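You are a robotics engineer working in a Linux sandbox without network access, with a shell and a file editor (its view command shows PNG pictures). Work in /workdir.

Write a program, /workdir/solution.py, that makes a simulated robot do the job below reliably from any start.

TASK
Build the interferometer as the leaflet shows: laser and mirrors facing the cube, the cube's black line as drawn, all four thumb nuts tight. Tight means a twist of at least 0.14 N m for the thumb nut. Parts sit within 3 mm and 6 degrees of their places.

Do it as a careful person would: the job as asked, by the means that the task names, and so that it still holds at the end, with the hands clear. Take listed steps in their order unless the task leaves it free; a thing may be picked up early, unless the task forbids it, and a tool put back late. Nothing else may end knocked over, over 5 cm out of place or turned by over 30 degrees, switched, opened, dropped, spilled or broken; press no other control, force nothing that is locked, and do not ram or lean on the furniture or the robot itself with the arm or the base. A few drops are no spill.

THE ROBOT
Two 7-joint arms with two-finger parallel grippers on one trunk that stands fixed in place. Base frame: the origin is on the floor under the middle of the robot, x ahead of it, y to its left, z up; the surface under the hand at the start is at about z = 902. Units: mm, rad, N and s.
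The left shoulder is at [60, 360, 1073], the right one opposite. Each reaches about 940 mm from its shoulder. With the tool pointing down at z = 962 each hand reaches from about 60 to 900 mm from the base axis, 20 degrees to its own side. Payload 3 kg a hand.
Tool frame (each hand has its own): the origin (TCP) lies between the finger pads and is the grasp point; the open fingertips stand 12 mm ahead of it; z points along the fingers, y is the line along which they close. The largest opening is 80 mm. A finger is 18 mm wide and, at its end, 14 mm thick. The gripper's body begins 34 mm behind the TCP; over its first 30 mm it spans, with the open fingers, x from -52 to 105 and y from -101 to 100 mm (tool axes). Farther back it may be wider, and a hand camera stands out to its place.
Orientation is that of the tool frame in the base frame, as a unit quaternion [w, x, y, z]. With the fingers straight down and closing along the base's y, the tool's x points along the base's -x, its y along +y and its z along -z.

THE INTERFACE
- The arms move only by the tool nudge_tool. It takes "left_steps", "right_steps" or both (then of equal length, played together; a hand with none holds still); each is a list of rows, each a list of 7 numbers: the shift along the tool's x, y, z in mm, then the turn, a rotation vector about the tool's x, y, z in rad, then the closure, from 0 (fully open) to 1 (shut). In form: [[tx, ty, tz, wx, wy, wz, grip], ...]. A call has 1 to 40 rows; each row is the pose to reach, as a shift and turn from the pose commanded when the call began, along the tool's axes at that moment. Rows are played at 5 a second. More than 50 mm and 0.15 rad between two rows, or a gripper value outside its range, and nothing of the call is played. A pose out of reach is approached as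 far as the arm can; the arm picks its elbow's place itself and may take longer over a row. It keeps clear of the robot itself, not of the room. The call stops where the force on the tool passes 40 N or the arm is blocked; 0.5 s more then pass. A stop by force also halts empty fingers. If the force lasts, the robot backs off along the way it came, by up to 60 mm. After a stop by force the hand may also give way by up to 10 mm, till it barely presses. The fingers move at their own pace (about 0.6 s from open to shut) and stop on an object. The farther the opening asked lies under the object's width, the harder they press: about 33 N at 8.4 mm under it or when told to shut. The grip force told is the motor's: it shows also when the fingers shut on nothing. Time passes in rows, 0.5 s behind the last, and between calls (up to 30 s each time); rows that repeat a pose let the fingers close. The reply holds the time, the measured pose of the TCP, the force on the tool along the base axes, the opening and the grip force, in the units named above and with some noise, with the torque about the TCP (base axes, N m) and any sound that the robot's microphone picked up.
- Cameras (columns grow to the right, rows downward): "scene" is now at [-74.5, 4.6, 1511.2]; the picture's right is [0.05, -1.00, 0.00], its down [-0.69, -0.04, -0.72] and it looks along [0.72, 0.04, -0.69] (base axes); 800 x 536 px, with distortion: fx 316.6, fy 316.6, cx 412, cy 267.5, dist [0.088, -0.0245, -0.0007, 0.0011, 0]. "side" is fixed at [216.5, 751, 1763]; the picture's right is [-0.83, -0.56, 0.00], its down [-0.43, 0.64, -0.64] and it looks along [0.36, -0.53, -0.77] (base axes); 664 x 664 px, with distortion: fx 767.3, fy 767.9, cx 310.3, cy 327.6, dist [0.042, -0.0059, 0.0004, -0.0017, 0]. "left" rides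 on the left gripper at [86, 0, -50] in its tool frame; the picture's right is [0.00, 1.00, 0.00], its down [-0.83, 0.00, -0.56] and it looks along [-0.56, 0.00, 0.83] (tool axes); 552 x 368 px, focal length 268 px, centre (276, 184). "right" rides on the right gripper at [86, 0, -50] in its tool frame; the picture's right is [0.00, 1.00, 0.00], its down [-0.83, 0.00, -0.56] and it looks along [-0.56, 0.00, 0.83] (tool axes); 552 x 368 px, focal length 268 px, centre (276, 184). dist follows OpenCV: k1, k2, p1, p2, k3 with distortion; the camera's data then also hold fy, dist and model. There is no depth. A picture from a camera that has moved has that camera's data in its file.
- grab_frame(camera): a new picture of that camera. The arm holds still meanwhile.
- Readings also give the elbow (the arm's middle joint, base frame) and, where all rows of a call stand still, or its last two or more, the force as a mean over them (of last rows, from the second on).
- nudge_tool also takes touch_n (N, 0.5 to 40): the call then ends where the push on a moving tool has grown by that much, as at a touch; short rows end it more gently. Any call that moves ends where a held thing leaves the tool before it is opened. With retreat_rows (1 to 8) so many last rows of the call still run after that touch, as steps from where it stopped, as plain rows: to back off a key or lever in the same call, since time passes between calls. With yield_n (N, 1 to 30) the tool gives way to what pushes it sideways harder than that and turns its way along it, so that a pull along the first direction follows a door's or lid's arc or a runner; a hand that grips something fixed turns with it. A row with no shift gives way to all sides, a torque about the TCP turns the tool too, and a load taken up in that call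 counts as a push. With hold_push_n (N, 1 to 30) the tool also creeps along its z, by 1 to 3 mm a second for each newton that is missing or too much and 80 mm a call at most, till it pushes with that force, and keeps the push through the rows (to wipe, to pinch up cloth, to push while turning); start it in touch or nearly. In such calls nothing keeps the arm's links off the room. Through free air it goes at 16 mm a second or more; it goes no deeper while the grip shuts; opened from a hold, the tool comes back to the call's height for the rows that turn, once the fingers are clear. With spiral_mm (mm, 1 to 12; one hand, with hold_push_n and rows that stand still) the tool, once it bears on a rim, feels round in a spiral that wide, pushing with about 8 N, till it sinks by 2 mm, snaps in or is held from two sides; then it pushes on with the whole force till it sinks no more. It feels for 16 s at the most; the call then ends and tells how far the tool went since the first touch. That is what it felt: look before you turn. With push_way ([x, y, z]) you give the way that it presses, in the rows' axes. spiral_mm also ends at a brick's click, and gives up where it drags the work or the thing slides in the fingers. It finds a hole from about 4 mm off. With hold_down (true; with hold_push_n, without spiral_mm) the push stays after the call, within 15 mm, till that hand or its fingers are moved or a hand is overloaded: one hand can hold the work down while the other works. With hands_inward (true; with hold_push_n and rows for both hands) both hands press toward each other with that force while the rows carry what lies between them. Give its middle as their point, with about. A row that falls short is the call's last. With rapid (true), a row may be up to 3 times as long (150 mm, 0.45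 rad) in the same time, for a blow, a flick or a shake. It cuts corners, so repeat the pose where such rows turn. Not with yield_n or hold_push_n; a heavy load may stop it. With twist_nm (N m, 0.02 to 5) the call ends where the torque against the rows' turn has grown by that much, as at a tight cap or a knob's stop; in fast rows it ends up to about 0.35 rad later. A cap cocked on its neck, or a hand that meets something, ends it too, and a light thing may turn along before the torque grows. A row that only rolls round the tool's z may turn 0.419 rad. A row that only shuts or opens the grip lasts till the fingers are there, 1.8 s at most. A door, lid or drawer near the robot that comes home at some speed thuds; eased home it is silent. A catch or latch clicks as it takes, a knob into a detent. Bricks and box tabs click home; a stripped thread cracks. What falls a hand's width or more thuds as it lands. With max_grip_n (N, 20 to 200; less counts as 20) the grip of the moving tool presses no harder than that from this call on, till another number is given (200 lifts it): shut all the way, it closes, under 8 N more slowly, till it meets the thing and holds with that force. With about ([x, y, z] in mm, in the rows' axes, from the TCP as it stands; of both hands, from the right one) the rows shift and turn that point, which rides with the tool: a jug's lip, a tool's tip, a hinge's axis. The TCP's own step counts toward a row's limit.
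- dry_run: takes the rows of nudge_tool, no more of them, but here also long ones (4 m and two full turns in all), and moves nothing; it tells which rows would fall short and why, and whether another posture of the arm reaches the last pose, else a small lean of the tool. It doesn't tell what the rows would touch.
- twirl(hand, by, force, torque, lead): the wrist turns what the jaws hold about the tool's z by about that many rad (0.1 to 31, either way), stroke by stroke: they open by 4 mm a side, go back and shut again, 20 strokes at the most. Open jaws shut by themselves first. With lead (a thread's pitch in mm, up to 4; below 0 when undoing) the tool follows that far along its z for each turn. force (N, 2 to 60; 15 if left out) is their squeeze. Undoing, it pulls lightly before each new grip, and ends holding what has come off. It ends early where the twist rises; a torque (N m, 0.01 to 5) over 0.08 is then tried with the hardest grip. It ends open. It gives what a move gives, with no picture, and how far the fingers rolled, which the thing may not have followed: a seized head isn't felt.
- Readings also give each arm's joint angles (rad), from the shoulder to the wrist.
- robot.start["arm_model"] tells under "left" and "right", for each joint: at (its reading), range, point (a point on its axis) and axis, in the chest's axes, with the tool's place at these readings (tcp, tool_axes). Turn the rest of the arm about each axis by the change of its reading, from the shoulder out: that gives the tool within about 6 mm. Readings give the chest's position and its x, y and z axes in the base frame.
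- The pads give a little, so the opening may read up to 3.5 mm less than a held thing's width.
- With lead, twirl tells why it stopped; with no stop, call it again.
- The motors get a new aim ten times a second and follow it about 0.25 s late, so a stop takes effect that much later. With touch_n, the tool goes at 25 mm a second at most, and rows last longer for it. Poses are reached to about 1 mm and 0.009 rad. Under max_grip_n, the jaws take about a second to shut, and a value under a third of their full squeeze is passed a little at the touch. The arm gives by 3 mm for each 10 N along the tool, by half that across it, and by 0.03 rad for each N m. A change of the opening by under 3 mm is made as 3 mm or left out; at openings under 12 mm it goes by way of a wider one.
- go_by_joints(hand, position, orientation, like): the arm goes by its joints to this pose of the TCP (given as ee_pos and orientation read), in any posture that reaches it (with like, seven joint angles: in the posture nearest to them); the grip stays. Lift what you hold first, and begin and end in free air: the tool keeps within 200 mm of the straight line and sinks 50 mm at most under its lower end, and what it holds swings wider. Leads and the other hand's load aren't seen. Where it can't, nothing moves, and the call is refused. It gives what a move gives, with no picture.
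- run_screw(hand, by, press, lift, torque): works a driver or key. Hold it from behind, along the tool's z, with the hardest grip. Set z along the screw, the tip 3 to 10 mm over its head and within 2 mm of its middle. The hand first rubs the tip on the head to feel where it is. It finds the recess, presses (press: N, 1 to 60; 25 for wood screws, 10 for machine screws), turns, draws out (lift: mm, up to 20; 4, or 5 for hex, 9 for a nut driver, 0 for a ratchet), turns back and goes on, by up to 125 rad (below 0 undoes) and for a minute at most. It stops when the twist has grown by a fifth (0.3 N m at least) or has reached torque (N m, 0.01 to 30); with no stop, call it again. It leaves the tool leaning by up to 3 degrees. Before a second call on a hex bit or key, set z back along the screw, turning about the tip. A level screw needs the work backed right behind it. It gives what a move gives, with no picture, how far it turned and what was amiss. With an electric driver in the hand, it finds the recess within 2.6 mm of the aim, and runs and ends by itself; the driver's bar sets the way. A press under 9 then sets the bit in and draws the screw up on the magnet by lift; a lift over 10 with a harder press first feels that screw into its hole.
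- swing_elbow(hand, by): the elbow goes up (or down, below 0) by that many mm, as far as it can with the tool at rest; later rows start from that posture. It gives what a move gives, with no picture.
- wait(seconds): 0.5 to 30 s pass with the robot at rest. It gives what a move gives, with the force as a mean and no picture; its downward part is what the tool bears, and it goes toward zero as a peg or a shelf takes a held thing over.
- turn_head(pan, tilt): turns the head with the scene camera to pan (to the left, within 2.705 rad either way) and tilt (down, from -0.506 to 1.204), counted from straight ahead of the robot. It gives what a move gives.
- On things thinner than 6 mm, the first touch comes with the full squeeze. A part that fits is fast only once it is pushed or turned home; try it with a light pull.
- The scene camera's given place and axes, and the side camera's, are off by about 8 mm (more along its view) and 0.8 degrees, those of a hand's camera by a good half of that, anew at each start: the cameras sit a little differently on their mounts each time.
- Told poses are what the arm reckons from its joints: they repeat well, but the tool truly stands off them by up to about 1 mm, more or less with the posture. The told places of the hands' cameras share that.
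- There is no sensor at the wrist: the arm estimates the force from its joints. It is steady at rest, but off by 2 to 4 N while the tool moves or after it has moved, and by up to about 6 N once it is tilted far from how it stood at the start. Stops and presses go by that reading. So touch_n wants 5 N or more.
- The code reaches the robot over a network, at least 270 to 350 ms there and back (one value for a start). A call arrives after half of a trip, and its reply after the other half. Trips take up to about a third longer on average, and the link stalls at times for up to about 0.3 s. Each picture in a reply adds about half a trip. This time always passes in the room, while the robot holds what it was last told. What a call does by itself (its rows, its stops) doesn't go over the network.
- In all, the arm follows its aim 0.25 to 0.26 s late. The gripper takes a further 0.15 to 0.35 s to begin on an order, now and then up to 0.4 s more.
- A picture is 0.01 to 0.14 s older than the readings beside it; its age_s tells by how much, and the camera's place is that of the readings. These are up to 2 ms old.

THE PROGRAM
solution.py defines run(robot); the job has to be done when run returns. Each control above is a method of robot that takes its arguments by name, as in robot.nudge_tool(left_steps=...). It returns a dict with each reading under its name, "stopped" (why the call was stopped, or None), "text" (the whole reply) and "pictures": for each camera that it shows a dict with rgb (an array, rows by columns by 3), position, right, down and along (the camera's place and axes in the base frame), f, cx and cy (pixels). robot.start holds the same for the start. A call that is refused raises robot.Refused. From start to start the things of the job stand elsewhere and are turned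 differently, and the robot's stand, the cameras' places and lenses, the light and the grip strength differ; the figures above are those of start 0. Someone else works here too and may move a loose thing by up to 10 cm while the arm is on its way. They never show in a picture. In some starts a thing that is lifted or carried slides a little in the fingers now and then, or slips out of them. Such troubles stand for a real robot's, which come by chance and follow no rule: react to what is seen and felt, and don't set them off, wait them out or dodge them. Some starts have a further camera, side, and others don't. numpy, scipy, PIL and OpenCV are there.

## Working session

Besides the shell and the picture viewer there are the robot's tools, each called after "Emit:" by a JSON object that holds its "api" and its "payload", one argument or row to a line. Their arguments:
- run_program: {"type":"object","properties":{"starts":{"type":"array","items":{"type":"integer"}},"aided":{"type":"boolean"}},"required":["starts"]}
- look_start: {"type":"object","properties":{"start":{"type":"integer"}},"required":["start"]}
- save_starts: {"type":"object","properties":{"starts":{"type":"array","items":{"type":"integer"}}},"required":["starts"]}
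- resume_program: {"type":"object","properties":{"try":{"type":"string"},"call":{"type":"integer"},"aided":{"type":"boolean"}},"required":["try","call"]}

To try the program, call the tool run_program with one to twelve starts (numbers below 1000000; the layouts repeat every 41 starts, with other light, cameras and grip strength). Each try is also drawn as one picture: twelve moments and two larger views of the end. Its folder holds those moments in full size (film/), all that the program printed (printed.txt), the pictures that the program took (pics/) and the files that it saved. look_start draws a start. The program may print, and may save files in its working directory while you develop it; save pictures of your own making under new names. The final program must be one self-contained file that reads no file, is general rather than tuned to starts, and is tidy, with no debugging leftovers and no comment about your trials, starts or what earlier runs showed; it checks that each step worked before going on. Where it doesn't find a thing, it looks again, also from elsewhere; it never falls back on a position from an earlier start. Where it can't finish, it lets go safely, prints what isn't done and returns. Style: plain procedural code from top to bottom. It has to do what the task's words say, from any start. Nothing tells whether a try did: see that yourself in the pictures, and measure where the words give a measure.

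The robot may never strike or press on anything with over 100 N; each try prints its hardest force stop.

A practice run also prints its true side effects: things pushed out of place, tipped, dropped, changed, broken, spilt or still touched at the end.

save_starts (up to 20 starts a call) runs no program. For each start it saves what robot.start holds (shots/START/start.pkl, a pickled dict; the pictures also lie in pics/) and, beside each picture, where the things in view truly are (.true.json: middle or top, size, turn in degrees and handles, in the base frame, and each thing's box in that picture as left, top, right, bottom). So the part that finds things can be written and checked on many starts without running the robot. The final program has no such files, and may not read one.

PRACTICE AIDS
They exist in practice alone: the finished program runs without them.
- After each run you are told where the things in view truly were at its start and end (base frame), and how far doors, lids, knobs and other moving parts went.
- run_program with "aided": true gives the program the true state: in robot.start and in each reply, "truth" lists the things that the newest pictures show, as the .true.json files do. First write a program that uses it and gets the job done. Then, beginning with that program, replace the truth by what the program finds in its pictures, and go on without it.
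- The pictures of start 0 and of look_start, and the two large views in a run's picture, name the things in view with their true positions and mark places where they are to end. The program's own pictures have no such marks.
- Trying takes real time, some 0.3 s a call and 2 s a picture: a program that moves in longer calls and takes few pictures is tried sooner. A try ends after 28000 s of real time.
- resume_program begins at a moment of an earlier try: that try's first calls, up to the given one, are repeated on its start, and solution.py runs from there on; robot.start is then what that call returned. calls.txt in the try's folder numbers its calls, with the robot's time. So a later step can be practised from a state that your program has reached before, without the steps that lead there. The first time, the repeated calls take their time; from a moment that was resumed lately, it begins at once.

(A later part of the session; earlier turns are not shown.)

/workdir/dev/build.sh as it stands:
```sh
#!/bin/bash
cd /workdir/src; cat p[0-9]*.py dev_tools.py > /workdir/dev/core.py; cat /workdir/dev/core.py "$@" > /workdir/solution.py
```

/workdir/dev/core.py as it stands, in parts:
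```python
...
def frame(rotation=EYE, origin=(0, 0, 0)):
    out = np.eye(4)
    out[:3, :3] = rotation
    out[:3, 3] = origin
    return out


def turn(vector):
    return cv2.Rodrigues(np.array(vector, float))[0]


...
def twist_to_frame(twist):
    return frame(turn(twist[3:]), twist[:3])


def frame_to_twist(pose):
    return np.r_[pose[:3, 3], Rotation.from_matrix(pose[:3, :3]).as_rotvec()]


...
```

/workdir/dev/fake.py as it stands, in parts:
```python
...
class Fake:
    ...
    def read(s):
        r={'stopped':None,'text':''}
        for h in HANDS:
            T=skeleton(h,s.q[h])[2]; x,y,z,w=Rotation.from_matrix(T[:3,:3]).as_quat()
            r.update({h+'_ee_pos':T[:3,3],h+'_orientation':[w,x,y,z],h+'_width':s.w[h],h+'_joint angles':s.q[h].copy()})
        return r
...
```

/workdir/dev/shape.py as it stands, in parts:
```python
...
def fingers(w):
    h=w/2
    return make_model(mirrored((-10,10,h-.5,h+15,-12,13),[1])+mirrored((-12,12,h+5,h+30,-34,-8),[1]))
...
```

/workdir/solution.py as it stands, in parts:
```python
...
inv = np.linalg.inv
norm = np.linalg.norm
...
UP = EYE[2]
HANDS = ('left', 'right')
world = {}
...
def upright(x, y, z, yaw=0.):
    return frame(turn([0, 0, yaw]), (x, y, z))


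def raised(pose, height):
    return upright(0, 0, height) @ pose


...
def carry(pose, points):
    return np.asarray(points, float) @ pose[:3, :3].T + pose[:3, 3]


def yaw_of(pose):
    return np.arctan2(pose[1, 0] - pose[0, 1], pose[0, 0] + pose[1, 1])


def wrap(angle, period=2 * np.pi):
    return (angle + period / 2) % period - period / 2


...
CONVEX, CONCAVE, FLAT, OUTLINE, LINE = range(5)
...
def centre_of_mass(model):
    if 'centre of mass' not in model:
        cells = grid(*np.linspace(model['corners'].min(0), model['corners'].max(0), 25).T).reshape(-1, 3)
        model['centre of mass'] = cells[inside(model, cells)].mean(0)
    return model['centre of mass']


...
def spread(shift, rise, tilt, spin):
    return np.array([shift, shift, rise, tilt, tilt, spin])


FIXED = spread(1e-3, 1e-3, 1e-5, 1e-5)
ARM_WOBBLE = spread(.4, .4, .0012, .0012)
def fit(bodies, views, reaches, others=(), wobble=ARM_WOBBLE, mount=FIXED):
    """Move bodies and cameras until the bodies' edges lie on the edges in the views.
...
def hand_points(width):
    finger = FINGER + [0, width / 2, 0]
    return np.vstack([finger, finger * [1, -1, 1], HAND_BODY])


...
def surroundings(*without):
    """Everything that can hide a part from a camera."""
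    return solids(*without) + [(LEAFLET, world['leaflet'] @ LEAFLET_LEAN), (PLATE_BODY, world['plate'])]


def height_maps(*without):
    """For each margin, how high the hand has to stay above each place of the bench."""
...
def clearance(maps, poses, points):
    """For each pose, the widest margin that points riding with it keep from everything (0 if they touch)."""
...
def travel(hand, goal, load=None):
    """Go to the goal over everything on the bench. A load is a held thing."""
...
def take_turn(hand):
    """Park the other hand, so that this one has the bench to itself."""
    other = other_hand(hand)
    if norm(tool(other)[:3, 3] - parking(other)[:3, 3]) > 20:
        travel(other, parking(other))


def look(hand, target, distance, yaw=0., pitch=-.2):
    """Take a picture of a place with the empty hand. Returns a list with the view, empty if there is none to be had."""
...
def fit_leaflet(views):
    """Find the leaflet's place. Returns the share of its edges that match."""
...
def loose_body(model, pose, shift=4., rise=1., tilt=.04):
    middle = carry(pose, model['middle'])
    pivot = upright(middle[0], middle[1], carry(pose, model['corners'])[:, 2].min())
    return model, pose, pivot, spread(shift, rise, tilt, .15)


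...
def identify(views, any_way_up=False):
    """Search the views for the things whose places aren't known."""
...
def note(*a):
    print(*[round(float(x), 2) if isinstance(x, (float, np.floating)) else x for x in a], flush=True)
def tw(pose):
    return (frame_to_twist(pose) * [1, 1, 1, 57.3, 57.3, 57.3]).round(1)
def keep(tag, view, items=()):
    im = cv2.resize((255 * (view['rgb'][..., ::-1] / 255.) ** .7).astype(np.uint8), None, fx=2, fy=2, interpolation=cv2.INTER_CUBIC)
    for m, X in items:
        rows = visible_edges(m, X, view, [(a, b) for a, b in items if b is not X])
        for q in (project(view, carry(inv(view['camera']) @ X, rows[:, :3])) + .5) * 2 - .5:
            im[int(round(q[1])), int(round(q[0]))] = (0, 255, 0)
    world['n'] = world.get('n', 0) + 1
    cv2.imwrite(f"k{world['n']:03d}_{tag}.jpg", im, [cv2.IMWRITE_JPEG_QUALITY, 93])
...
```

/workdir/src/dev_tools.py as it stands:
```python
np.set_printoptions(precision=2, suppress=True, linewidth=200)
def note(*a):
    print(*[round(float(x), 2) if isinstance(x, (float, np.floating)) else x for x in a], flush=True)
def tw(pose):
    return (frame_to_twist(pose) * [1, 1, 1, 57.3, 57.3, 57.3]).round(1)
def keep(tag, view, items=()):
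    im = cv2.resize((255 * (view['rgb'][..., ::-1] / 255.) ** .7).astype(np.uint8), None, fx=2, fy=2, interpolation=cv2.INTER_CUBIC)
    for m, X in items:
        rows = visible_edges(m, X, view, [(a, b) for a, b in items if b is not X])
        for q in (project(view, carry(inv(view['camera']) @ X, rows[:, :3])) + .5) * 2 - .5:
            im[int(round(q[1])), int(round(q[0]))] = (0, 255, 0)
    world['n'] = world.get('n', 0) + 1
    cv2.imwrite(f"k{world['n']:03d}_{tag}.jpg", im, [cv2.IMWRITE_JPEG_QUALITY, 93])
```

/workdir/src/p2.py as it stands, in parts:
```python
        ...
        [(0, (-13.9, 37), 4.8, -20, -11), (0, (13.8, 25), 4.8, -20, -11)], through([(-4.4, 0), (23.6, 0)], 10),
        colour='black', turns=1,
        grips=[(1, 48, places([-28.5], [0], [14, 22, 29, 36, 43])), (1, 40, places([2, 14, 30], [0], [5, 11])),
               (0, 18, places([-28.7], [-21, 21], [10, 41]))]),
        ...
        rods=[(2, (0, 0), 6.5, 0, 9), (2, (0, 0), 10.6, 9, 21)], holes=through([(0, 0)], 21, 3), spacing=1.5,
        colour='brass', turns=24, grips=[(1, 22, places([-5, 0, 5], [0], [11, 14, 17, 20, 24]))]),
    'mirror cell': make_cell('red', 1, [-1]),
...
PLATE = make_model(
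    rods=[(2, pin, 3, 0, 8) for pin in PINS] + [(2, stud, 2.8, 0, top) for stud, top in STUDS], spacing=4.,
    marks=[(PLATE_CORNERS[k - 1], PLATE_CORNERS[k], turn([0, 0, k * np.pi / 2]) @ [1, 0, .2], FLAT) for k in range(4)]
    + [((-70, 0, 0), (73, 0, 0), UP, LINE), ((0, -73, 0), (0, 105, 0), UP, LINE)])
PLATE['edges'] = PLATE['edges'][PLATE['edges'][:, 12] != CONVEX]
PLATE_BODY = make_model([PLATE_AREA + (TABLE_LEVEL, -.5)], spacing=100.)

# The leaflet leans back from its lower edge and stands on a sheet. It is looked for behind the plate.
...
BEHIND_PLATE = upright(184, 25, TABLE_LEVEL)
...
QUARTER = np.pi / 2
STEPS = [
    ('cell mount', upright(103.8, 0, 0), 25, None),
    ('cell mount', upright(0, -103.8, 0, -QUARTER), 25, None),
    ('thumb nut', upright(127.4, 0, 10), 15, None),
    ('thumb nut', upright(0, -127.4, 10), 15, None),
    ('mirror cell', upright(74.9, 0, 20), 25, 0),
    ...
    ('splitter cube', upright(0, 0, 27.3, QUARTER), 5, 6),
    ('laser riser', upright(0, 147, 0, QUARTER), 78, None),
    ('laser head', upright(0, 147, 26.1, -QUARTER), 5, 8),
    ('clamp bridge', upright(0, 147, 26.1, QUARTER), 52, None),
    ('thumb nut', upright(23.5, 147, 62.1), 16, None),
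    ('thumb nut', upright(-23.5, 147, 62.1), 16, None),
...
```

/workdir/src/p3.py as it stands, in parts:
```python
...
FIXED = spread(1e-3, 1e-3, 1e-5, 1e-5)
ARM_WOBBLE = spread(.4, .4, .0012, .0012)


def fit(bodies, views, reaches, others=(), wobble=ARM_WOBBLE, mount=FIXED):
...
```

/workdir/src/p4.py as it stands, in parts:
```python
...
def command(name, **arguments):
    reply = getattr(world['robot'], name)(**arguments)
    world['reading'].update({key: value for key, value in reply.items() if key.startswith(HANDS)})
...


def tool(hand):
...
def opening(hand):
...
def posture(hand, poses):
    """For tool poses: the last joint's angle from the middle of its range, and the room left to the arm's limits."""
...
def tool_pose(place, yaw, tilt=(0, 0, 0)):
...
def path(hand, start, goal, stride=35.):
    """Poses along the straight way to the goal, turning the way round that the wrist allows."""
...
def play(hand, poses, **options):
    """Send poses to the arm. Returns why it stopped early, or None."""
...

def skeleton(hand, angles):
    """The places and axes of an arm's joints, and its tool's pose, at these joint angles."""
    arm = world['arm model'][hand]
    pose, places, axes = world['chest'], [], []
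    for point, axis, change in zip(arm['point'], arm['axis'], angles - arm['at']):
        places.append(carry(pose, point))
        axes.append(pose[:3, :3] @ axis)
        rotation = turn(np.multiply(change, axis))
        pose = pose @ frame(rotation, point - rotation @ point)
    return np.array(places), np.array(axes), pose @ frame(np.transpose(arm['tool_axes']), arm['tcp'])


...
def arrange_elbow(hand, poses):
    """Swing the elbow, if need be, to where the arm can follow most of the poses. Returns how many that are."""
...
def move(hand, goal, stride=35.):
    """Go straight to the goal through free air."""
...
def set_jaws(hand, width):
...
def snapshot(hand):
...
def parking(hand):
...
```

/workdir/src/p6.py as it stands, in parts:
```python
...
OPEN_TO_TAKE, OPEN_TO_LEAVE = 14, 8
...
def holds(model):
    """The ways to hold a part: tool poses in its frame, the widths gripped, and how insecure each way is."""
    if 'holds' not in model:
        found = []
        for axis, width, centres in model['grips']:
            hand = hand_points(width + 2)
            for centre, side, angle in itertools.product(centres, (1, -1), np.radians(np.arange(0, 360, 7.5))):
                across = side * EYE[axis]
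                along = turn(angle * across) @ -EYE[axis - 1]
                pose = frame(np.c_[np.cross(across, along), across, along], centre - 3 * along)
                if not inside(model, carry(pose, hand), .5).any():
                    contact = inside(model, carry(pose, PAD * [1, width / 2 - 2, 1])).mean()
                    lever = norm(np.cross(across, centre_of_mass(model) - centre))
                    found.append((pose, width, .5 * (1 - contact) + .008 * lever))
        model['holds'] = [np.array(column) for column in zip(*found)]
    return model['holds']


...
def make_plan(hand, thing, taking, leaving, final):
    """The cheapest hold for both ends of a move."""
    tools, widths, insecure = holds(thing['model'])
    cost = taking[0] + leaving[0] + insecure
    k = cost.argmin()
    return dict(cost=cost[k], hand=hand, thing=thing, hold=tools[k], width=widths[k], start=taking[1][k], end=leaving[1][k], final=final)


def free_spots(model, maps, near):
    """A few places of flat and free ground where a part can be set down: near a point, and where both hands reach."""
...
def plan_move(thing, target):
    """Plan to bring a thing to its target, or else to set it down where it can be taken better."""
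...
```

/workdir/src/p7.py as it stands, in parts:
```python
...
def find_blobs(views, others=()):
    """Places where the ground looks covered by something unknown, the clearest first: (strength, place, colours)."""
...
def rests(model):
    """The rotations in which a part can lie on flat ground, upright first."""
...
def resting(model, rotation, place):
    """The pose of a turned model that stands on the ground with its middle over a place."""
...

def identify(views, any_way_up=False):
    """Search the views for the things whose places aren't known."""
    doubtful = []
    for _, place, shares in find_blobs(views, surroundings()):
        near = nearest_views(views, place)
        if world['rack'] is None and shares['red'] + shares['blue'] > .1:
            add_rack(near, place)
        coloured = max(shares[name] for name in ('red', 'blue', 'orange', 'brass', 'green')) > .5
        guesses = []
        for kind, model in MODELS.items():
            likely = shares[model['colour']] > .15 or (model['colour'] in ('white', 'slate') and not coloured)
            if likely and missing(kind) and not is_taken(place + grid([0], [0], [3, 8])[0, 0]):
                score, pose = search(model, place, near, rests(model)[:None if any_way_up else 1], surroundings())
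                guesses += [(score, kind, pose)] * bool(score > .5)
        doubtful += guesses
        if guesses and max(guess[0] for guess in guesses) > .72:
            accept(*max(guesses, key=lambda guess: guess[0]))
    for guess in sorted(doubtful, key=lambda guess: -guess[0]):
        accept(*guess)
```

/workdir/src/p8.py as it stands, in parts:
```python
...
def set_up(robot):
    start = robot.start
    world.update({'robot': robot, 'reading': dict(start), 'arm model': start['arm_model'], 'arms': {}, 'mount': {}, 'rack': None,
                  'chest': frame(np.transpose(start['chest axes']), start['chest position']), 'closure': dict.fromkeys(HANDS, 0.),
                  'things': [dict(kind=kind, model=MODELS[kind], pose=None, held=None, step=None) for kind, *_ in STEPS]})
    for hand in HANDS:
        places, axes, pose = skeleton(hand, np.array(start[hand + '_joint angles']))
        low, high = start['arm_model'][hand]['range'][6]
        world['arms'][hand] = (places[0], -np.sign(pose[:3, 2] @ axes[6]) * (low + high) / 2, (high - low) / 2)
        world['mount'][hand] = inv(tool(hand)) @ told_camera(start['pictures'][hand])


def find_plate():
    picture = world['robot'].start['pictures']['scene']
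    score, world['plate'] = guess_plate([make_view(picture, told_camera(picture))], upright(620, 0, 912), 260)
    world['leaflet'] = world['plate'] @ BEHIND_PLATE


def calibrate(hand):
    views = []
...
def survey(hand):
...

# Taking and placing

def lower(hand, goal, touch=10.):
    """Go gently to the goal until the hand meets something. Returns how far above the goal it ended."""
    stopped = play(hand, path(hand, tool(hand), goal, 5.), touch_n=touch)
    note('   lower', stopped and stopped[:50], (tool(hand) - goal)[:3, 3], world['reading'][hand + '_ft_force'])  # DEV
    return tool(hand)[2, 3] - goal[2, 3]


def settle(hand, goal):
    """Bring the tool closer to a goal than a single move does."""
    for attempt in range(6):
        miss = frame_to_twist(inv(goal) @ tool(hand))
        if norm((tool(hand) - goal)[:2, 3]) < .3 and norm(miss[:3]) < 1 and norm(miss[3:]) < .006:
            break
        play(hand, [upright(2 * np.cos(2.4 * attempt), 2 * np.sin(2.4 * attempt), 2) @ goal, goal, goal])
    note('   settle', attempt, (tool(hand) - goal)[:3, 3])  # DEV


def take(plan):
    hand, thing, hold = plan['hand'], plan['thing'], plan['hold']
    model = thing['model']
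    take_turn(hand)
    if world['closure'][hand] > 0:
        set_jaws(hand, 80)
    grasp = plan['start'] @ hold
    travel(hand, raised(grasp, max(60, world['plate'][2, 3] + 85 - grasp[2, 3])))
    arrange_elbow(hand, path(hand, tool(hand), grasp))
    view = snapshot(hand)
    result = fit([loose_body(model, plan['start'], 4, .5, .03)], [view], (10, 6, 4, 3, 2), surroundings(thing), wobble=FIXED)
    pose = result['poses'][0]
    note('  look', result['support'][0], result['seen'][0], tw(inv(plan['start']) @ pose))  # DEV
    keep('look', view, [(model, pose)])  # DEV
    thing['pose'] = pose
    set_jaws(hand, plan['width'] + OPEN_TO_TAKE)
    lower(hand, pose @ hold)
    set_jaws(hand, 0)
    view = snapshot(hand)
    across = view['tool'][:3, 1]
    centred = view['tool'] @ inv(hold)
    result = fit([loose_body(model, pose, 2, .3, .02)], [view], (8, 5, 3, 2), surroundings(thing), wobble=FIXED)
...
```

```bash
cd /workdir; python - <<'EOF'
def edit(f,*pairs):
    s=open(f).read()
    for a,b in pairs:
        assert a in s,a
        s=s.replace(a,b)
    open(f,'w').write(s)
edit('src/p2.py',
("PLATE['edges'] = PLATE['edges'][PLATE['edges'][:, 12] != CONVEX]\n",
 "PLATE['edges'] = PLATE['edges'][PLATE['edges'][:, 12] != CONVEX]\nPLATE['pieces'] = [piece + 2 * UP for piece in PLATE['pieces']]  # pins and studs end in tapered tips\n"),
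("0), 25, None)","0), 27, None)"),("-QUARTER), 25, None)","-QUARTER), 27, None)"),("10), 15, None)","10), 17, None)"),
("78, None)","80, None)"),("52, None)","54, None)"),("16, None)","18, None)"),
("colour='black', turns=1,\n","colour='black', turns=1, meets=(23.6, 0, 0),\n"))
edit('src/p6.py',
("lever = norm(np.cross(across, centre_of_mass(model) - centre))","lever = norm(np.cross(across, model.get('meets', centre_of_mass(model)) - centre))"))
edit('src/p4.py',
("def skeleton(",'''def shift(hand, steps, **options):
    """Shift the tool by steps along the base axes. Axes with no step stay where they are."""
    for first in range(0, len(steps), 40):
        rows = (np.array(steps[first:first + 40]) - (steps[first - 1] if first else 0)) @ tool(hand)[:3, :3]
        rows = [[*row, 0., 0., 0., world['closure'][hand]] for row in rows.tolist()]
        stopped = command('nudge_tool', **{hand + '_steps': rows}, **options)['stopped']
        if stopped:
            return stopped
    return None


def skeleton('''))
s=open('src/p8.py').read()
s=s[:s.index('# Taking and placing')]+'''# Taking and placing

def lower(hand, level, pace=1.5, touch=8.):
    """Go straight down to a level until the hand meets something. Returns the level reached."""
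    way = level - tool(hand)[2, 3]
    stopped = shift(hand, np.linspace(0, way * UP, int(abs(way) / pace) + 2)[1:], touch_n=touch)
    note('   lower', stopped and stopped[:140], tool(hand)[2, 3] - level, world['reading'][hand + '_ft_force'])  # DEV
    if not stopped and tool(hand)[2, 3] > level + 1.2:
        shift(hand, [(tool(hand)[2, 3] - level) * UP])
    return tool(hand)[2, 3]


def settle(hand, goal, point):
    """Bring a point that rides with the tool more exactly over its place than a single move does."""
    play(hand, path(hand, tool(hand), goal))
    for attempt in range(15):
        miss = carry(goal - tool(hand), point) * [1, 1, 0]
        miss *= abs(miss) > .2
        if not miss.any():
            break
        shift(hand, [2 * np.sign(miss), .7 * miss, .7 * miss])
    note('   settle', attempt, carry(goal - tool(hand), point))  # DEV


def refit(thing, pose, views, reaches, **spreads):
    """Fit a thing to close views. Returns the share of its edges that match, and its pose."""
    result = fit([loose_body(thing['model'], pose, **spreads)], views, reaches, surroundings(thing), wobble=ARM_WOBBLE * [.3, .3, .3, .5, .5, .5])
    keep('fit', views[-1], [(thing['model'], result['poses'][0])])  # DEV
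    note('  fit', result['support'][0], result['seen'][0], tw(inv(pose) @ result['poses'][0]))  # DEV
    return result['support'][0], views[-1]['camera'] @ inv(result['cameras'][-1]) @ result['poses'][0]


def take(plan):
    """Pick a thing up. Raises RuntimeError if it isn't where it was."""
    hand, thing, hold = plan['hand'], plan['thing'], plan['hold']
    take_turn(hand)
    if world['closure'][hand] > 0:
        set_jaws(hand, 80)
    grasp = plan['start'] @ hold
    travel(hand, raised(grasp, max(60, world['plate'][2, 3] + 85 - grasp[2, 3])))
    arrange_elbow(hand, path(hand, tool(hand), grasp))
    views = [snapshot(hand)]
    support, pose = refit(thing, plan['start'], views, (10, 6, 4, 3, 2), rise=.7)
    if support < .55:
        lose(thing, views)
    grasp = pose @ hold
    set_jaws(hand, plan['width'] + OPEN_TO_TAKE)
    play(hand, [raised(grasp, tool(hand)[2, 3] - grasp[2, 3] - 5)])
    if lower(hand, grasp[2, 3], 3.) > grasp[2, 3] + 2:
        raise RuntimeError(f'the fingers met something on the way to the {thing["kind"]}')
    views.append(snapshot(hand))
    support, pose = refit(thing, pose, views, (5, 3, 2, 2), rise=1.)
    set_jaws(hand, 0)
    support, pose = refit(thing, pose, [snapshot(hand)], (8, 5, 3, 2), shift=2., rise=.1, tilt=.02)
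    thing.update(pose=None, held=inv(tool(hand)) @ pose)
    note('  held', opening(hand), plan['width'], tw(thing['held'] @ hold))  # DEV
    move(hand, raised(tool(hand), 25), 12.)


def lose(thing, views):
    place = carry(thing['pose'], thing['model']['middle'])
    thing['pose'] = None
    identify(views)
    if thing['pose'] is None:
        hand = views[0]['hand']
        identify(views + look(hand, place, 280, 0.) + look(hand, place, 280, 1.), True)
    raise RuntimeError(f'the {thing["kind"]} had been moved')


def sight_target(views, target, base, load=()):
    """Where the arm has to take a place on the plate to be, judged from the plate and the parts on it."""
    placed = [thing for thing in world['things'] if thing['step'] is not None]
    bodies = [(PLATE, world['plate'], world['plate'], FIXED)] + [loose_body(thing['model'], thing['pose'], .4, .1, .003) for thing in placed]
    views = [dict(view, screens=view['screens'] + [(thing['model'], view['tool'] @ thing['held']) for thing in load]) for view in views]
    result = fit(bodies, views, (6, 4, 3, 2), wobble=ARM_WOBBLE * [.4, .4, .4, .6, .6, .6], mount=spread(.8, .8, .002, .002))
    error = views[-1]['camera'] @ inv(result['cameras'][-1])
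    t0 = target  # DEV
    for thing, pose in zip(placed, result['poses'][1:]):
        if thing['step'] == base:
            target = pose @ inv(world['plate'] @ STEPS[base][1]) @ target
    note('  target', result['support'], result['seen'], (error @ t0 - t0)[:3, 3], (target - t0)[:3, 3])  # DEV
    keep('above', views[-1], [(b[0], error @ p) for b, p in zip(bodies, result['poses'])])  # DEV
    return error @ target


def put(plan, depth, base):
    hand, thing, target = plan['hand'], plan['thing'], plan['end']
    model = thing['model']
    travel(hand, raised(target, depth + 45) @ inv(thing['held']), thing)
    arrange_elbow(hand, path(hand, tool(hand), target @ inv(thing['held'])))
    views = [snapshot(hand)]
    play(hand, path(hand, tool(hand), raised(target, depth + 6) @ inv(thing['held']), 12.))
    views.append(snapshot(hand))
    view = views[-1]
    pose = view['tool'] @ thing['held']
    for zs in (2., .15):
        result = fit([(model, pose, view['tool'], np.array([2, .5, zs, .02, .04, .02]))], [view], (8, 5, 3, 2), surroundings(thing), wobble=FIXED)
        note('  again', opening(hand), result['support'][0], result['seen'][0], tw(inv(view['tool']) @ result['poses'][0] @ inv(thing['held'])))  # DEV
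    thing['held'] = inv(view['tool']) @ result['poses'][0]
    target = sight_target(views, target, base, [thing])
    goal = target @ inv(thing['held'])
    settle(hand, raised(goal, depth + 3), carry(thing['held'], model.get('meets', [0, 0, 0])))
    allowed = 9 if thing['kind'] == 'thumb nut' and plan['final'] else 1.5
    gap = lower(hand, goal[2, 3] - 3) - goal[2, 3]
    if gap > allowed:
        before = tool(hand)
        reply = command('nudge_tool', **{hand + '_steps': [[0.] * 6 + [1.]] * 2}, hold_push_n=8., spiral_mm=3., push_way=(-tool(hand)[2, :3]).tolist())
        note('  SPIRAL', gap, reply['stopped'], reply['text'].split('hardest')[-1][-200:], (tool(hand) - before)[:3, 3], (inv(before) @ tool(hand))[:3, 3], (inv(target) @ tool(hand) @ thing['held'])[:3, 3])  # DEV
        gap = lower(hand, goal[2, 3] - 3) - goal[2, 3]
    set_jaws(hand, plan['width'] + OPEN_TO_LEAVE)
    move(hand, raised(tool(hand), 60), 15.)
    set_jaws(hand, 80)
    note('  gap', gap)  # DEV
    support, pose = refit(thing, raised(target, gap), [snapshot(hand)], (8, 5, 3, 2), rise=1.)
    thing.update(pose=raised(plan['end'], gap if gap > 3 else 0), held=None)


def about(place, angle):
    return upright(*place, angle) @ upright(*-place)


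def plan_strokes(nut, seat):
    """The hand, first tool pose and length of the strokes that turn a nut clockwise."""
    maps, step = height_maps(nut), .1
    best = (0, None, None, 0)
    for hand, tilt in itertools.product(HANDS, np.arange(-.5, .51, .1)):
        hold = tool_pose([0, 0, 19], 0, [0, tilt, 0]) @ upright(0, 0, -3)
        poses = np.array([seat @ upright(0, 0, 0, -step * k) @ hold for k in range(90)])
        roll, room = posture(hand, poses)
        free = (room > 3) & (posture(hand, raised(poses, 60))[1] > 0) & (clearance(maps, poses, hand_points(34)) >= 3)
        for first in range(63):
            length = step * (np.append(free[first:first + 25], False).argmin() - 1)
            score = length - 3 * abs(tilt) - .05 * abs(roll[first] + length / 2) + .001 * room[first]
            if length > .3 and score + 9 > best[0]:
                best = (score + 9, hand, poses[first], length)
    return best[1:]


def screw(nut, seat):
    hand, start, length = plan_strokes(nut, seat)
    note('  strokes', hand, length, np.degrees(np.arccos(-start[2, 2])))  # DEV
    take_turn(hand)
    travel(hand, raised(start, 50))
    arrange_elbow(hand, [start] + [about(seat[:3, 3], -angle) @ start for angle in np.arange(0, length, .2)])
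    error = sight_target([snapshot(hand)], seat, None) @ inv(seat)
    start, stud = error @ start, (error @ seat)[:3, 3]
    set_jaws(hand, 32)
    play(hand, [raised(start, 45)])
    lower(hand, start[2, 3], 3.)
    log = []  # DEV
    for stroke in range(int(50 / length) + 1):
        play(hand, path(hand, tool(hand), start))
        set_jaws(hand, 0)
        here = tool(hand)
        stopped = play(hand, [raised(about(stud, -length * k) @ here, -k) for k in np.linspace(0, 1, int(length / .12) + 2)[1:]], twist_nm=.1)
        log.append([wrap(yaw_of(inv(tool(hand)) @ here)), opening(hand), world['reading'][hand + '_wrist_torque'][2], *world['reading'][hand + '_ft_force']])  # DEV
        if stopped:
            note(stopped)  # DEV
            set_jaws(hand, 32)
            play(hand, path(hand, tool(hand), start))
            set_jaws(hand, 0)
            here = tool(hand)
            T = [world['reading'][hand + '_wrist_torque'][2]]
            for k in range(25):
                play(hand, [about(stud, -.02) @ tool(hand)])
                T.append(world['reading'][hand + '_wrist_torque'][2])
                if abs(T[-1] - T[0]) > .3: break
            note('  torque', np.array(T), yaw_of(inv(tool(hand)) @ here))
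            set_jaws(hand, 32)
            break
        set_jaws(hand, 32)
    note(np.array(log).T.round(2))  # DEV
    move(hand, raised(tool(hand), 60), 15.)
    set_jaws(hand, 80)
    refit(nut, error @ seat, [snapshot(hand)], (8, 5, 3, 2), shift=.2, rise=3.)
    nut['pose'] = seat


def do_step(number):
    kind, place, depth, base = STEPS[number]
    for attempt in range(5):
        loose = [thing for thing in world['things'] if thing['kind'] == kind and thing['step'] is None and thing['pose'] is not None]
        plan = min((plan_move(thing, world['plate'] @ place) for thing in loose), key=lambda plan: plan['cost'])
        note(number, kind, plan['hand'], plan['final'], plan['cost'], plan['width'], plan['hold'][:3, 3], 'tilts', np.degrees([np.arccos(-(plan[k] @ plan['hold'])[2, 2]) for k in ('start', 'end')]), 'pic', world.get('n'))  # DEV
        try:
            take(plan)
        except RuntimeError as trouble:
            print(trouble)
            continue
        put(plan, depth if plan['final'] else 0, base if plan['final'] else None)
        if plan['final']:
            plan['thing']['step'] = number
            if kind == 'thumb nut':
                screw(plan['thing'], world['plate'] @ place)
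            return


def run(robot):
    set_up(robot)
    find_plate()
    for hand in HANDS:
        move(hand, parking(hand))
    views = []
    for hand in HANDS:
        views += calibrate(hand) + survey(hand)
    for view in views:
        view['camera'] = view['tool'] @ world['mount'][view['hand']]
    fit_leaflet(views)
    identify(views)
    for number in range(len(STEPS)):
        do_step(number)
    for hand in HANDS:
        travel(hand, parking(hand))


'''
s=s.replace("            target = pose @ inv(world['plate'] @ STEPS[base][1]) @ target\n","            target = pose @ inv(world['plate'] @ STEPS[base][1]) @ target\n")
open('src/p8.py','w').write(s)
EOF
grep -n "base is\|== base" src/p8.py; dev/build.sh; python -m pyflakes solution.py 2>/dev/null | head
```

```text
123:        if thing['step'] == base:
```

```bash
cd /workdir; sed -i "s/target = pose @ inv(world\['plate'\] @ STEPS\[base\]\[1\]) @ target/target = pose @ inv(thing['pose']) @ target/" src/p8.py; dev/build.sh
```

```text
(no output)
```

Emit:
{"api": "run_program", "payload": {
  "starts": [0]
}}

```text
start 0: the program crashed; ended at 215 s after 89 calls; force stops 0; side effects: none; picture: runs/015_start0/film.png
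truly, at the start (base frame, mm): cell mount middle [403.0, -149.0, 922.0], turned -177.0 degrees; cell mount middle [541.0, -441.0, 924.0], turned -156.0 degrees; mirror cell middle [705.0, -363.0, 933.0], turned -89.0 degrees; mirror cell middle [707.0, -418.0, 933.0], turned -89.0 degrees; lens cell middle [704.0, -308.0, 933.0], turned -89.0 degrees; lens holder middle [372.0, 424.0, 922.0], turned -154.0 degrees; prism table middle [380.0, 207.0, 916.0], turned -71.0 degrees; splitter cube middle [409.0, 90.0, 913.0], turned -68.0 degrees; viewing screen middle [626.0, 445.0, 936.0], turned 63.0 degrees; laser riser middle [748.0, 455.0, 917.0], turned 99.0 degrees; laser head middle [640.0, 316.0, 916.0], turned 67.0 degrees; clamp bridge middle [549.0, 236.0, 920.0], turned 154.0 degrees; thumb nut middle [363.0, -213.0, 910.0], turned 71.0 degrees; thumb nut middle [543.0, -258.0, 912.0], turned -81.0 degrees; thumb nut middle [663.0, -215.0, 912.0], turned -99.0 degrees; thumb nut middle [369.0, -322.0, 910.0], turned 7.0 degrees
truly, at the end (base frame, mm): cell mount middle [543.0, -121.0, 934.0], turned -99.0 degrees; cell mount middle [689.0, -37.0, 934.0], turned 0.0 degrees; mirror cell middle [705.0, -363.0, 933.0], turned -89.0 degrees; mirror cell middle [707.0, -418.0, 933.0], turned -89.0 degrees; lens cell middle [704.0, -308.0, 933.0], turned -89.0 degrees; lens holder middle [372.0, 424.0, 922.0], turned -154.0 degrees; prism table middle [380.0, 207.0, 916.0], turned -71.0 degrees; splitter cube middle [409.0, 90.0, 913.0], turned -68.0 degrees; viewing screen middle [626.0, 445.0, 936.0], turned 63.0 degrees; laser riser middle [748.0, 455.0, 917.0], turned 99.0 degrees; laser head middle [640.0, 316.0, 916.0], turned 67.0 degrees; clamp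 bridge middle [549.0, 236.0, 920.0], turned 154.0 degrees; thumb nut middle [363.0, -213.0, 910.0], turned 71.0 degrees; thumb nut middle [543.0, -258.0, 912.0], turned -81.0 degrees; thumb nut middle [663.0, -215.0, 912.0], turned -99.0 degrees; thumb nut middle [369.0, -322.0, 910.0], turned 7.0 degrees
plate left 0.96 [584.8 -37.1 911.9   0.    0.    0.2]
plate right 0.97 [585.  -37.2 912.3   0.   -0.    0.1]
rack 0.85 0.54
0 cell mount right True 0.64 48 [-28.5   0.   17. ] tilts [0.65 0.02] pic None
  fit 0.88 366.0 [-0.1 -0.3  0.1 -0.2  0.3  0.2]
   lower None 0.06 [-0.5, 0.7, 1.6]
  fit 0.82 604.0 [ 0.1 -0.5  0.5 -0.2 -0.1  0.1]
  fit 0.72 212.0 [ 0.   0.1  0.1 -0.1 -0.1 -0.3]
  held 47.9 48 [ 0.2  0.4 -0.2 -0.6  0.4 -0. ]
  again 47.9 0.65 213.0 [ 0.2  0.1 -0.1 -0.2 -0.1 -0.2]
  again 47.9 0.65 213.0 [ 0.1  0.   0.  -0.2  0.2 -0.2]
  target [0.94] [432.] [-0.05  0.06 -0.87] [0. 0. 0.]
   settle 3 [ 0.1   0.19 -0.36]
   lower None 2.94 [-1.6, -0.5, 5.3]
  gap -0.06
  fit 0.78 345.0 [ 0.6 -0.  -0.   0.2 -0.2 -0.3]
1 cell mount left True 0.62 48 [-28.5   0.   17. ] tilts [0.33 0.02] pic 5
  fit 0.35 310.0 [-1.3 -1.5 -0.  -0.5  1.  -1.1]
the cell mount had been moved
1 cell mount left True 0.62 48 [-28.5   0.   17. ] tilts [0.34 0.02] pic 6
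  fit 0.78 310.0 [ 0.2  0.7 -0.3 -0.1  0.1  0.4]
   lower None 0.16 [-0.8, -1.0, -0.6]
  fit 0.71 436.0 [ 0.  -0.2  0.  -0.1 -0.  -0. ]
  fit 0.51 100.0 [-0.2 -0.2  0.   0.1  0.3 -1.1]
  held 47.9 48 [-0.5 -0.4  0.1 -0.1  0.5  1.2]
Traceback (most recent call last):
  File "solution.py", line 1419, in run
    do_step(number)
    ~~~~~~~^^^^^^^^
  File "solution.py", line 1398, in do_step
    put(plan, depth if plan['final'] else 0, base if plan['final'] else None)
    ~~~^^^^^^^^^^^^^^^^^^^^^^^^^^^^^^^^^^^^^^^^^^^^^^^^^^^^^^^^^^^^^^^^^^^^^^
  File "solution.py", line 1297, in put
    travel(hand, raised(target, depth + 45) @ inv(thing['held']), thing)
    ~~~~~~^^^^^^^^^^^^^^^^^^^^^^^^^^^^^^^^^^^^^^^^^^^^^^^^^^^^^^^^^^^^^^
  File "solution.py", line 793, in travel
    move(hand, stop, 25. if load else 40.)
    ~~~~^^^^^^^^^^^^^^^^^^^^^^^^^^^^^^^^^^
  File "solution.py", line 638, in move
    raise RuntimeError(f'the {hand} hand did not arrive ({stopped})')
RuntimeError: the left hand did not arrive (stopped in row 11 (left hand): the held thing left the tool; the commanded pose is now the measured one)
```

```bash
cd /workdir; python - <<'EOF'
def edit(f,*pairs):
    s=open(f).read()
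    for a,b in pairs:
        assert a in s,a
        s=s.replace(a,b)
    open(f,'w').write(s)
edit('src/p6.py',
("""    return dict(cost=cost[k], hand=hand, thing=thing, hold=tools[k], width=widths[k], start=taking[1][k], end=leaving[1][k], final=final)
""","""    return dict(cost=cost[k], hand=hand, thing=thing, index=k, hold=tools[k], width=widths[k], start=taking[1][k],
                end=leaving[1][k], final=final)
"""))
s=open('src/p6.py').read()
s+='''def plan_set_down(plan):
    """Change a plan so that the thing that is held goes to a free spot."""
    hand, thing, model = plan['hand'], plan['thing'], plan['thing']['model']
    maps, options = height_maps(thing), []
    for spot, yaw in itertools.product(free_spots(model, maps, tool(hand)[:3, 3]), np.arange(12) * np.pi / 6):
        for pose in (plan['end'], plan['start']):
            end = resting(model, turn([0, 0, yaw]) @ pose[:3, :3], spot)
            goal = end @ inv(thing['held'])
            if posture(hand, raised(goal, 80))[1] > 0 and clearance(maps, goal, hand_points(plan['width'] + OPEN_TO_LEAVE))[0]:
                options.append((norm(goal - tool(hand)) + 300 * (1 - end[2, 2]) + 30 * abs(posture(hand, goal)[0]), end))
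    return dict(plan, final=False, end=min(options, key=lambda option: option[0])[1] if options else plan['start'])


'''
open('src/p6.py','w').write(s)
s=open('src/p8.py').read()
s=s[:s.index('# Taking and placing')]+'''def look_for(thing):
    """Search for a lost thing round its last place, with one hand and then with the other, and then everywhere."""
    views, place = [], thing['last place']
    for hand in sorted(HANDS, key=lambda hand: norm(place - world['arms'][hand][0])):
        for distance, yaw in ((240, -1.2), (240, 1.2), (330, 0)):
            views += look(hand, place, distance, yaw)
        identify(views, place)
        if thing['pose'] is not None:
            return
    identify(views + survey('left') + survey('right'), place)


# Taking and placing

def lower(hand, level, pace=1.5, touch=8.):
    """Go straight down to a level until the hand meets something. Returns the level reached."""
    way = level - tool(hand)[2, 3]
    stopped = shift(hand, np.linspace(0, way * UP, int(abs(way) / pace) + 2)[1:], touch_n=touch)
    if stopped: note('   lower', stopped[:170], tool(hand)[2, 3] - level, world['reading'][hand + '_ft_force'])  # DEV
    reached = tool(hand)[2, 3]
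    if not stopped and reached > level + 1.2:
        shift(hand, [(reached - level) * UP])
    return reached


def settle(hand, goal, point):
    """Bring a point that rides with the tool more exactly over its place than a single move does."""
    play(hand, path(hand, tool(hand), goal))
    for attempt in range(15):
        miss = carry(goal - tool(hand), point) * [1, 1, 0]
        miss *= abs(miss) > .2
        if not miss.any():
            break
        shift(hand, [2 * np.sign(miss), .7 * miss, .7 * miss])


def refit(thing, pose, views, reaches=(8, 5, 3, 2), **spreads):
    """Fit a thing to close views. Returns the share of its edges that match, and its pose."""
    result = fit([loose_body(thing['model'], pose, **spreads)], views, reaches, surroundings(thing), wobble=STEADY)
    keep('fit', views[-1], [(thing['model'], result['poses'][0])])  # DEV
    note('  fit', world['n'], result['support'][0], result['seen'][0], tw(inv(pose) @ result['poses'][0]))  # DEV
    return result['support'][0], views[-1]['camera'] @ inv(result['cameras'][-1]) @ result['poses'][0]


def lose(thing, place):
    thing.update({'pose': None, 'held': None, 'step': None, 'last place': np.r_[place[:2], world['plate'][2, 3]]})
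    raise RuntimeError(f'the {thing["kind"]} is not where it should be')


def fit_held(thing, view, pivot, spreads):
    """Fit a held thing to a view from its own hand. Returns the share of its edges that match, and its pose in the tool."""
    result = fit([(thing['model'], view['tool'] @ thing['held'], pivot, np.array(spreads))], [view], (10, 6, 4, 3, 2),
                 surroundings(thing), wobble=FIXED)
    held = inv(view['tool']) @ result['poses'][0]
    note('  held', opening(view['hand']), result['support'][0], result['seen'][0], tw(held @ inv(thing['held'])))  # DEV
    return result['support'][0], held


def take(plan):
    """Pick a thing up and measure how it sits in the fingers."""
    hand, thing, hold = plan['hand'], plan['thing'], plan['hold']
    take_turn(hand)
    if world['closure'][hand] > 0:
        set_jaws(hand, 80)
    grasp = plan['start'] @ hold
    travel(hand, raised(grasp, max(60, world['plate'][2, 3] + 85 - grasp[2, 3])))
    arrange_elbow(hand, path(hand, tool(hand), grasp))
    views = [snapshot(hand)]
    support, pose = refit(thing, plan['start'], views, (10, 6, 4, 3, 2), rise=.7)
    if support < .55:
        lose(thing, grasp[:3, 3])
    grasp, gap = pose @ hold, min(plan['width'] + OPEN_TO_TAKE, 80)
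    set_jaws(hand, gap)
    play(hand, [raised(grasp, tool(hand)[2, 3] - grasp[2, 3] - 5)])
    if lower(hand, grasp[2, 3], 3.) > grasp[2, 3] + 2:
        lose(thing, grasp[:3, 3])
    support, pose = refit(thing, pose, views + [snapshot(hand)], (5, 3, 2, 2), rise=1.)
    set_jaws(hand, 0)
    if not -4 < opening(hand) - plan['width'] < 2:
        set_jaws(hand, gap)
        lose(thing, grasp[:3, 3])
    thing.update(pose=None, held=twist_to_frame(frame_to_twist(inv(tool(hand)) @ pose @ hold) * [1, 0, 1, 0, 1, 0]) @ inv(hold))
    world['carrying'] = plan
    view = snapshot(hand)
    level = view['tool'] @ frame(turn([0, np.arctan2(view['tool'][2, 0], view['tool'][2, 2]), 0]))
    thing['held'] = fit_held(thing, view, level, [.8, .4, .15, .007, .015, .007])[1]
    keep('held', view, [(thing['model'], view['tool'] @ thing['held'])])  # DEV
    move(hand, raised(tool(hand), 25), 12.)


def check_hold(hand, thing):
    """Take a picture of the held thing and follow it if it has slid in the fingers. Returns the view."""
    view = snapshot(hand)
    support, held = fit_held(thing, view, view['tool'], [.4, .3, .4, .007, .015, .007])
    change = frame_to_twist(held @ inv(thing['held']))
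    if support < .5 or norm(change[:3]) > .8 or norm(change[3:]) > .03:
        support, held = fit_held(thing, view, view['tool'], [4, .3, 4, .01, .15, .01])
        keep('slid', view, [(thing['model'], view['tool'] @ held)])  # DEV
        note('  SLID', world['n'])  # DEV
    if support < .4:
        raise RuntimeError(f'the {thing["kind"]} has shifted in the fingers')
    thing['held'] = held
    return view


def sight_target(views, target, base, load=()):
    """Where the arm has to take a place on the plate to be, judged from the plate and the parts on it."""
    placed = [thing for thing in world['things'] if thing['step'] is not None]
    bodies = [(PLATE, world['plate'], world['plate'], FIXED)] + [loose_body(thing['model'], thing['pose'], .4, .1, .003) for thing in placed]
    views = [dict(view, screens=view['screens'] + [(thing['model'], view['tool'] @ thing['held']) for thing in load]) for view in views]
    result = fit(bodies, views, (6, 4, 3, 2), wobble=STEADY, mount=spread(.8, .8, .002, .002))
    error = views[-1]['camera'] @ inv(result['cameras'][-1])
    t0 = target  # DEV
    for thing, pose in zip(placed, result['poses'][1:]):
        if thing['step'] == base:
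            target = pose @ inv(thing['pose']) @ target
    keep('above', views[-1], [(b[0], error @ p) for b, p in zip(bodies, result['poses'])] + [(t['model'], views[-1]['tool'] @ t['held']) for t in load])  # DEV
    note('  target', world['n'], result['support'][0], result['seen'][0], (error @ t0 - t0)[:3, 3], tw(inv(t0) @ target))  # DEV
    return error @ target


def insert(plan, depth, base):
    """Lower the held thing into its place. Returns that place as the arm reckons it, and the gap left under the thing."""
    hand, thing = plan['hand'], plan['thing']
    travel(hand, raised(plan['end'], depth + 45) @ inv(thing['held']), thing)
    arrange_elbow(hand, path(hand, tool(hand), plan['end'] @ inv(thing['held'])))
    views = [check_hold(hand, thing)]
    play(hand, path(hand, tool(hand), raised(plan['end'], depth + 7) @ inv(thing['held']), 12.))
    views.append(check_hold(hand, thing))
    target = sight_target(views, plan['end'], base, [thing])
    goal = target @ inv(thing['held'])
    settle(hand, raised(goal, depth + 3), carry(thing['held'], thing['model'].get('meets', [0, 0, 0])))
    gap = lower(hand, goal[2, 3] - 3) - goal[2, 3]
    if gap > thing['model'].get('thread', 0) + 2.5:
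        before = tool(hand)  # DEV
        reply = command('nudge_tool', **{hand + '_steps': [[0.] * 6 + [1.]] * 2}, hold_push_n=8., spiral_mm=3., push_way=(-tool(hand)[2, :3]).tolist())
        note('  SPIRAL', gap, reply['stopped'], reply['text'].split('head pan')[-1][20:], (inv(before) @ tool(hand))[:3, 3], tw(inv(target) @ tool(hand) @ thing['held']))  # DEV
        gap = lower(hand, goal[2, 3] - 3) - goal[2, 3]
    note('  gap', gap, world['reading'][hand + '_ft_force'])  # DEV
    return target, gap


def let_go(plan, pose):
    """Open the fingers, rise, and look where the thing stands. Returns its pose."""
    hand, thing = plan['hand'], plan['thing']
    set_jaws(hand, plan['width'] + OPEN_TO_LEAVE)
    thing.update(pose=pose, held=None)
    world['carrying'] = None
    move(hand, raised(tool(hand), 60), 15.)
    set_jaws(hand, 80)
    support, thing['pose'] = refit(thing, pose, [snapshot(hand)], rise=1.)
    if support < .5:
        lose(thing, pose[:3, 3])
    return thing['pose']


def set_down(plan):
    hand, thing = plan['hand'], plan['thing']
    travel(hand, raised(plan['end'], 20) @ inv(thing['held']), thing)
    lower(hand, (plan['end'] @ inv(thing['held']))[2, 3] - 3)
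    let_go(plan, plan['end'])


def put(plan, number):
    """Put the held thing into its place on the plate and check that it sits there."""
    thing, (_, _, depth, base) = plan['thing'], STEPS[number]
    thread = thing['model'].get('thread', 0)
    for _ in range(3):
        target, gap = insert(plan, depth, base)
        if gap < thread + 2.5:
            break
        move(plan['hand'], raised(tool(plan['hand']), depth + 15 - gap), 12.)
    else:
        raise RuntimeError(f'the {thing["kind"]} does not go into its place')
    miss = frame_to_twist(inv(raised(target, thread)) @ let_go(plan, raised(target, thread)))
    if norm(miss[:3]) > 2.5 or norm(miss[3:5 if thread else 6]) > .07:
        raise RuntimeError(f'the {thing["kind"]} does not sit right')
    thing.update(pose=raised(plan['end'], thread), step=number)


# Screwing the nuts

def about(place, angle):
    return upright(*place, angle) @ upright(*-place)


def plan_strokes(nut, seat):
    """The hand, first tool pose and length of the strokes that turn a nut clockwise."""
    maps, step = height_maps(nut), .1
    best = (0, None, None, 0)
    for hand, tilt in itertools.product(HANDS, np.arange(-.5, .51, .1)):
        hold = tool_pose([0, 0, 19], 0, [0, tilt, 0]) @ upright(0, 0, -3)
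        poses = np.array([seat @ upright(0, 0, 0, -step * k) @ hold for k in range(90)])
        roll, room = posture(hand, poses)
        free = (room > 3) & (posture(hand, raised(poses, 60))[1] > 0) & (clearance(maps, poses, hand_points(34)) >= 3)
        for first in range(63):
            length = step * (np.append(free[first:first + 25], False).argmin() - 1)
            score = length - 3 * abs(tilt) - .05 * abs(roll[first] + length / 2) + .001 * room[first]
            if length > .3 and score + 9 > best[0]:
                best = (score + 9, hand, poses[first], length)
    return best[1:]


def screw(nut, seat):
    hand, start, length = plan_strokes(nut, seat)
    note('  strokes', hand, length, np.degrees(np.arccos(-start[2, 2])))  # DEV
    take_turn(hand)
    travel(hand, raised(start, 50))
    arrange_elbow(hand, [start] + [about(seat[:3, 3], -angle) @ start for angle in np.arange(0, length, .2)])
    error = sight_target([snapshot(hand)], seat, None) @ inv(seat)
    start, stud = error @ start, (error @ seat)[:3, 3]
    set_jaws(hand, 32)
    play(hand, [raised(start, 45)])
    lower(hand, start[2, 3], 3.)
    log = []  # DEV
    for stroke in range(int(50 / length) + 1):
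        play(hand, path(hand, tool(hand), start))
        set_jaws(hand, 0)
        here = tool(hand)
        stopped = play(hand, [raised(about(stud, -length * k) @ here, -k) for k in np.linspace(0, 1, int(length / .12) + 2)[1:]], twist_nm=.1)
        log.append([wrap(yaw_of(inv(tool(hand)) @ here)), opening(hand), world['reading'][hand + '_wrist_torque'][2], *world['reading'][hand + '_ft_force']])  # DEV
        if stopped:
            note(stopped)  # DEV
            set_jaws(hand, 32)
            play(hand, path(hand, tool(hand), start))
            set_jaws(hand, 0)
            here = tool(hand)
            T = [world['reading'][hand + '_wrist_torque'][2]]
            for k in range(25):
                play(hand, [about(stud, -.02) @ tool(hand)])
                T.append(world['reading'][hand + '_wrist_torque'][2])
                if abs(T[-1] - T[0]) > .3: break
            note('  torque', np.array(T), yaw_of(inv(tool(hand)) @ here))
            set_jaws(hand, 32)
            break
        set_jaws(hand, 32)
    note(np.array(log).T.round(2))  # DEV
    move(hand, raised(tool(hand), 60), 15.)
    set_jaws(hand, 80)
    refit(nut, error @ seat, [snapshot(hand)], shift=.2, rise=3.)
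    nut.update(pose=seat, tight=True)


# The job

def recover():
    """After a mishap, set down what is still held and bring the hands up."""
    plan = world['carrying']
    if plan and opening(plan['hand']) > plan['width'] - 4:
        set_down(plan_set_down(plan))
    elif plan:
        world['carrying'] = None
        plan['thing'].update({'held': None, 'last place': np.r_[tool(plan['hand'])[:2, 3], world['plate'][2, 3]]})
    for hand in HANDS:
        height = tool(hand)[2, 3] - world['plate'][2, 3]
        if height < 100:
            move(hand, raised(tool(hand), 105 - height), 15.)


def work_on(number):
    """Do the next thing that a step of the leaflet needs. Returns whether the step is done."""
    kind, place = STEPS[number][:2]
    for thing in world['things']:
        if thing['step'] == number:
            if kind == 'thumb nut' and not thing.get('tight'):
                screw(thing, world['plate'] @ place)
            return True
    for thing in world['things']:
        if thing['pose'] is None:
            look_for(thing)
            note('  looked for', thing['kind'], thing['pose'] is not None and (thing.get('score'), tw(inv(world['plate']) @ thing['pose'])))  # DEV
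    loose = [thing for thing in world['things'] if thing['kind'] == kind and thing['step'] is None and thing['pose'] is not None]
    plan = min((plan_move(thing, world['plate'] @ place) for thing in loose), key=lambda plan: plan['cost'], default=None)
    if plan is None or plan['cost'] == np.inf:
        raise RuntimeError(f'no {kind} can be taken')
    note(number, kind, plan['hand'], plan['final'], plan['cost'], plan['width'], plan['hold'][:3, 3], 'tilts', np.degrees([np.arccos(-(plan[k] @ plan['hold'])[2, 2]) for k in ('start', 'end')]).round())  # DEV
    take(plan)
    if plan['final']:
        put(plan, number)
    else:
        set_down(plan)
    return False


def do_step(number):
    troubled = False
    for _ in range(8):
        try:
            if troubled:
                recover()
            troubled = False
            if work_on(number):
                return True
        except (RuntimeError, world['robot'].Refused) as trouble:
            print(f'Step {number + 1}: {trouble}')
            troubled = True
    return False


def run(robot):
    set_up(robot)
    find_plate()
    for hand in HANDS:
        move(hand, parking(hand))
    views = []
    for hand in HANDS:
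        views += calibrate(hand) + survey(hand)
    for view in views:
        view['camera'] = view['tool'] @ world['mount'][view['hand']]
    fit_leaflet(views)
    identify(views)
    for number in range(len(STEPS)):
        if not do_step(number):
            print('NOT DONE', number)
            break
    for hand in HANDS:
        travel(hand, parking(hand))


'''
s=s.replace("'rack': None,","'rack': None, 'carrying': None,")
s=s.replace("    world['leaflet'] = world['plate'] @ BEHIND_PLATE\n","    world['leaflet'] = world['plate'] @ BEHIND_PLATE\n    for thing in world['things']:\n        thing['last place'] = world['plate'][:3, 3]\n")
open('src/p8.py','w').write(s)
edit('src/p3.py',("ARM_WOBBLE = spread(.4, .4, .0012, .0012)\n","ARM_WOBBLE = spread(.4, .4, .0012, .0012)\nSTEADY = spread(.15, .15, .0007, .0007)\n"))
edit('src/p2.py',("colour='brass', turns=24,","colour='brass', turns=24, thread=6,"))
edit('src/p7.py',('''def identify(views, any_way_up=False):
    """Search the views for the things whose places aren't known."""
    doubtful = []
    for _, place, shares in find_blobs(views, surroundings()):
''','''def identify(views, lost_at=None):
    """Search the views for the things whose places aren't known. What was lost may lie any way up."""
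    doubtful, blobs = [], find_blobs(views, surroundings())
    if lost_at is not None:
        blobs = sorted(blobs, key=lambda blob: norm(blob[1] - lost_at) / 150 - blob[0])[:12]
    for _, place, shares in blobs:
'''),("rests(model)[:None if any_way_up else 1]","rests(model)[:1 if lost_at is None else None]"))
EOF
dev/build.sh
```

```text
(no output)
```

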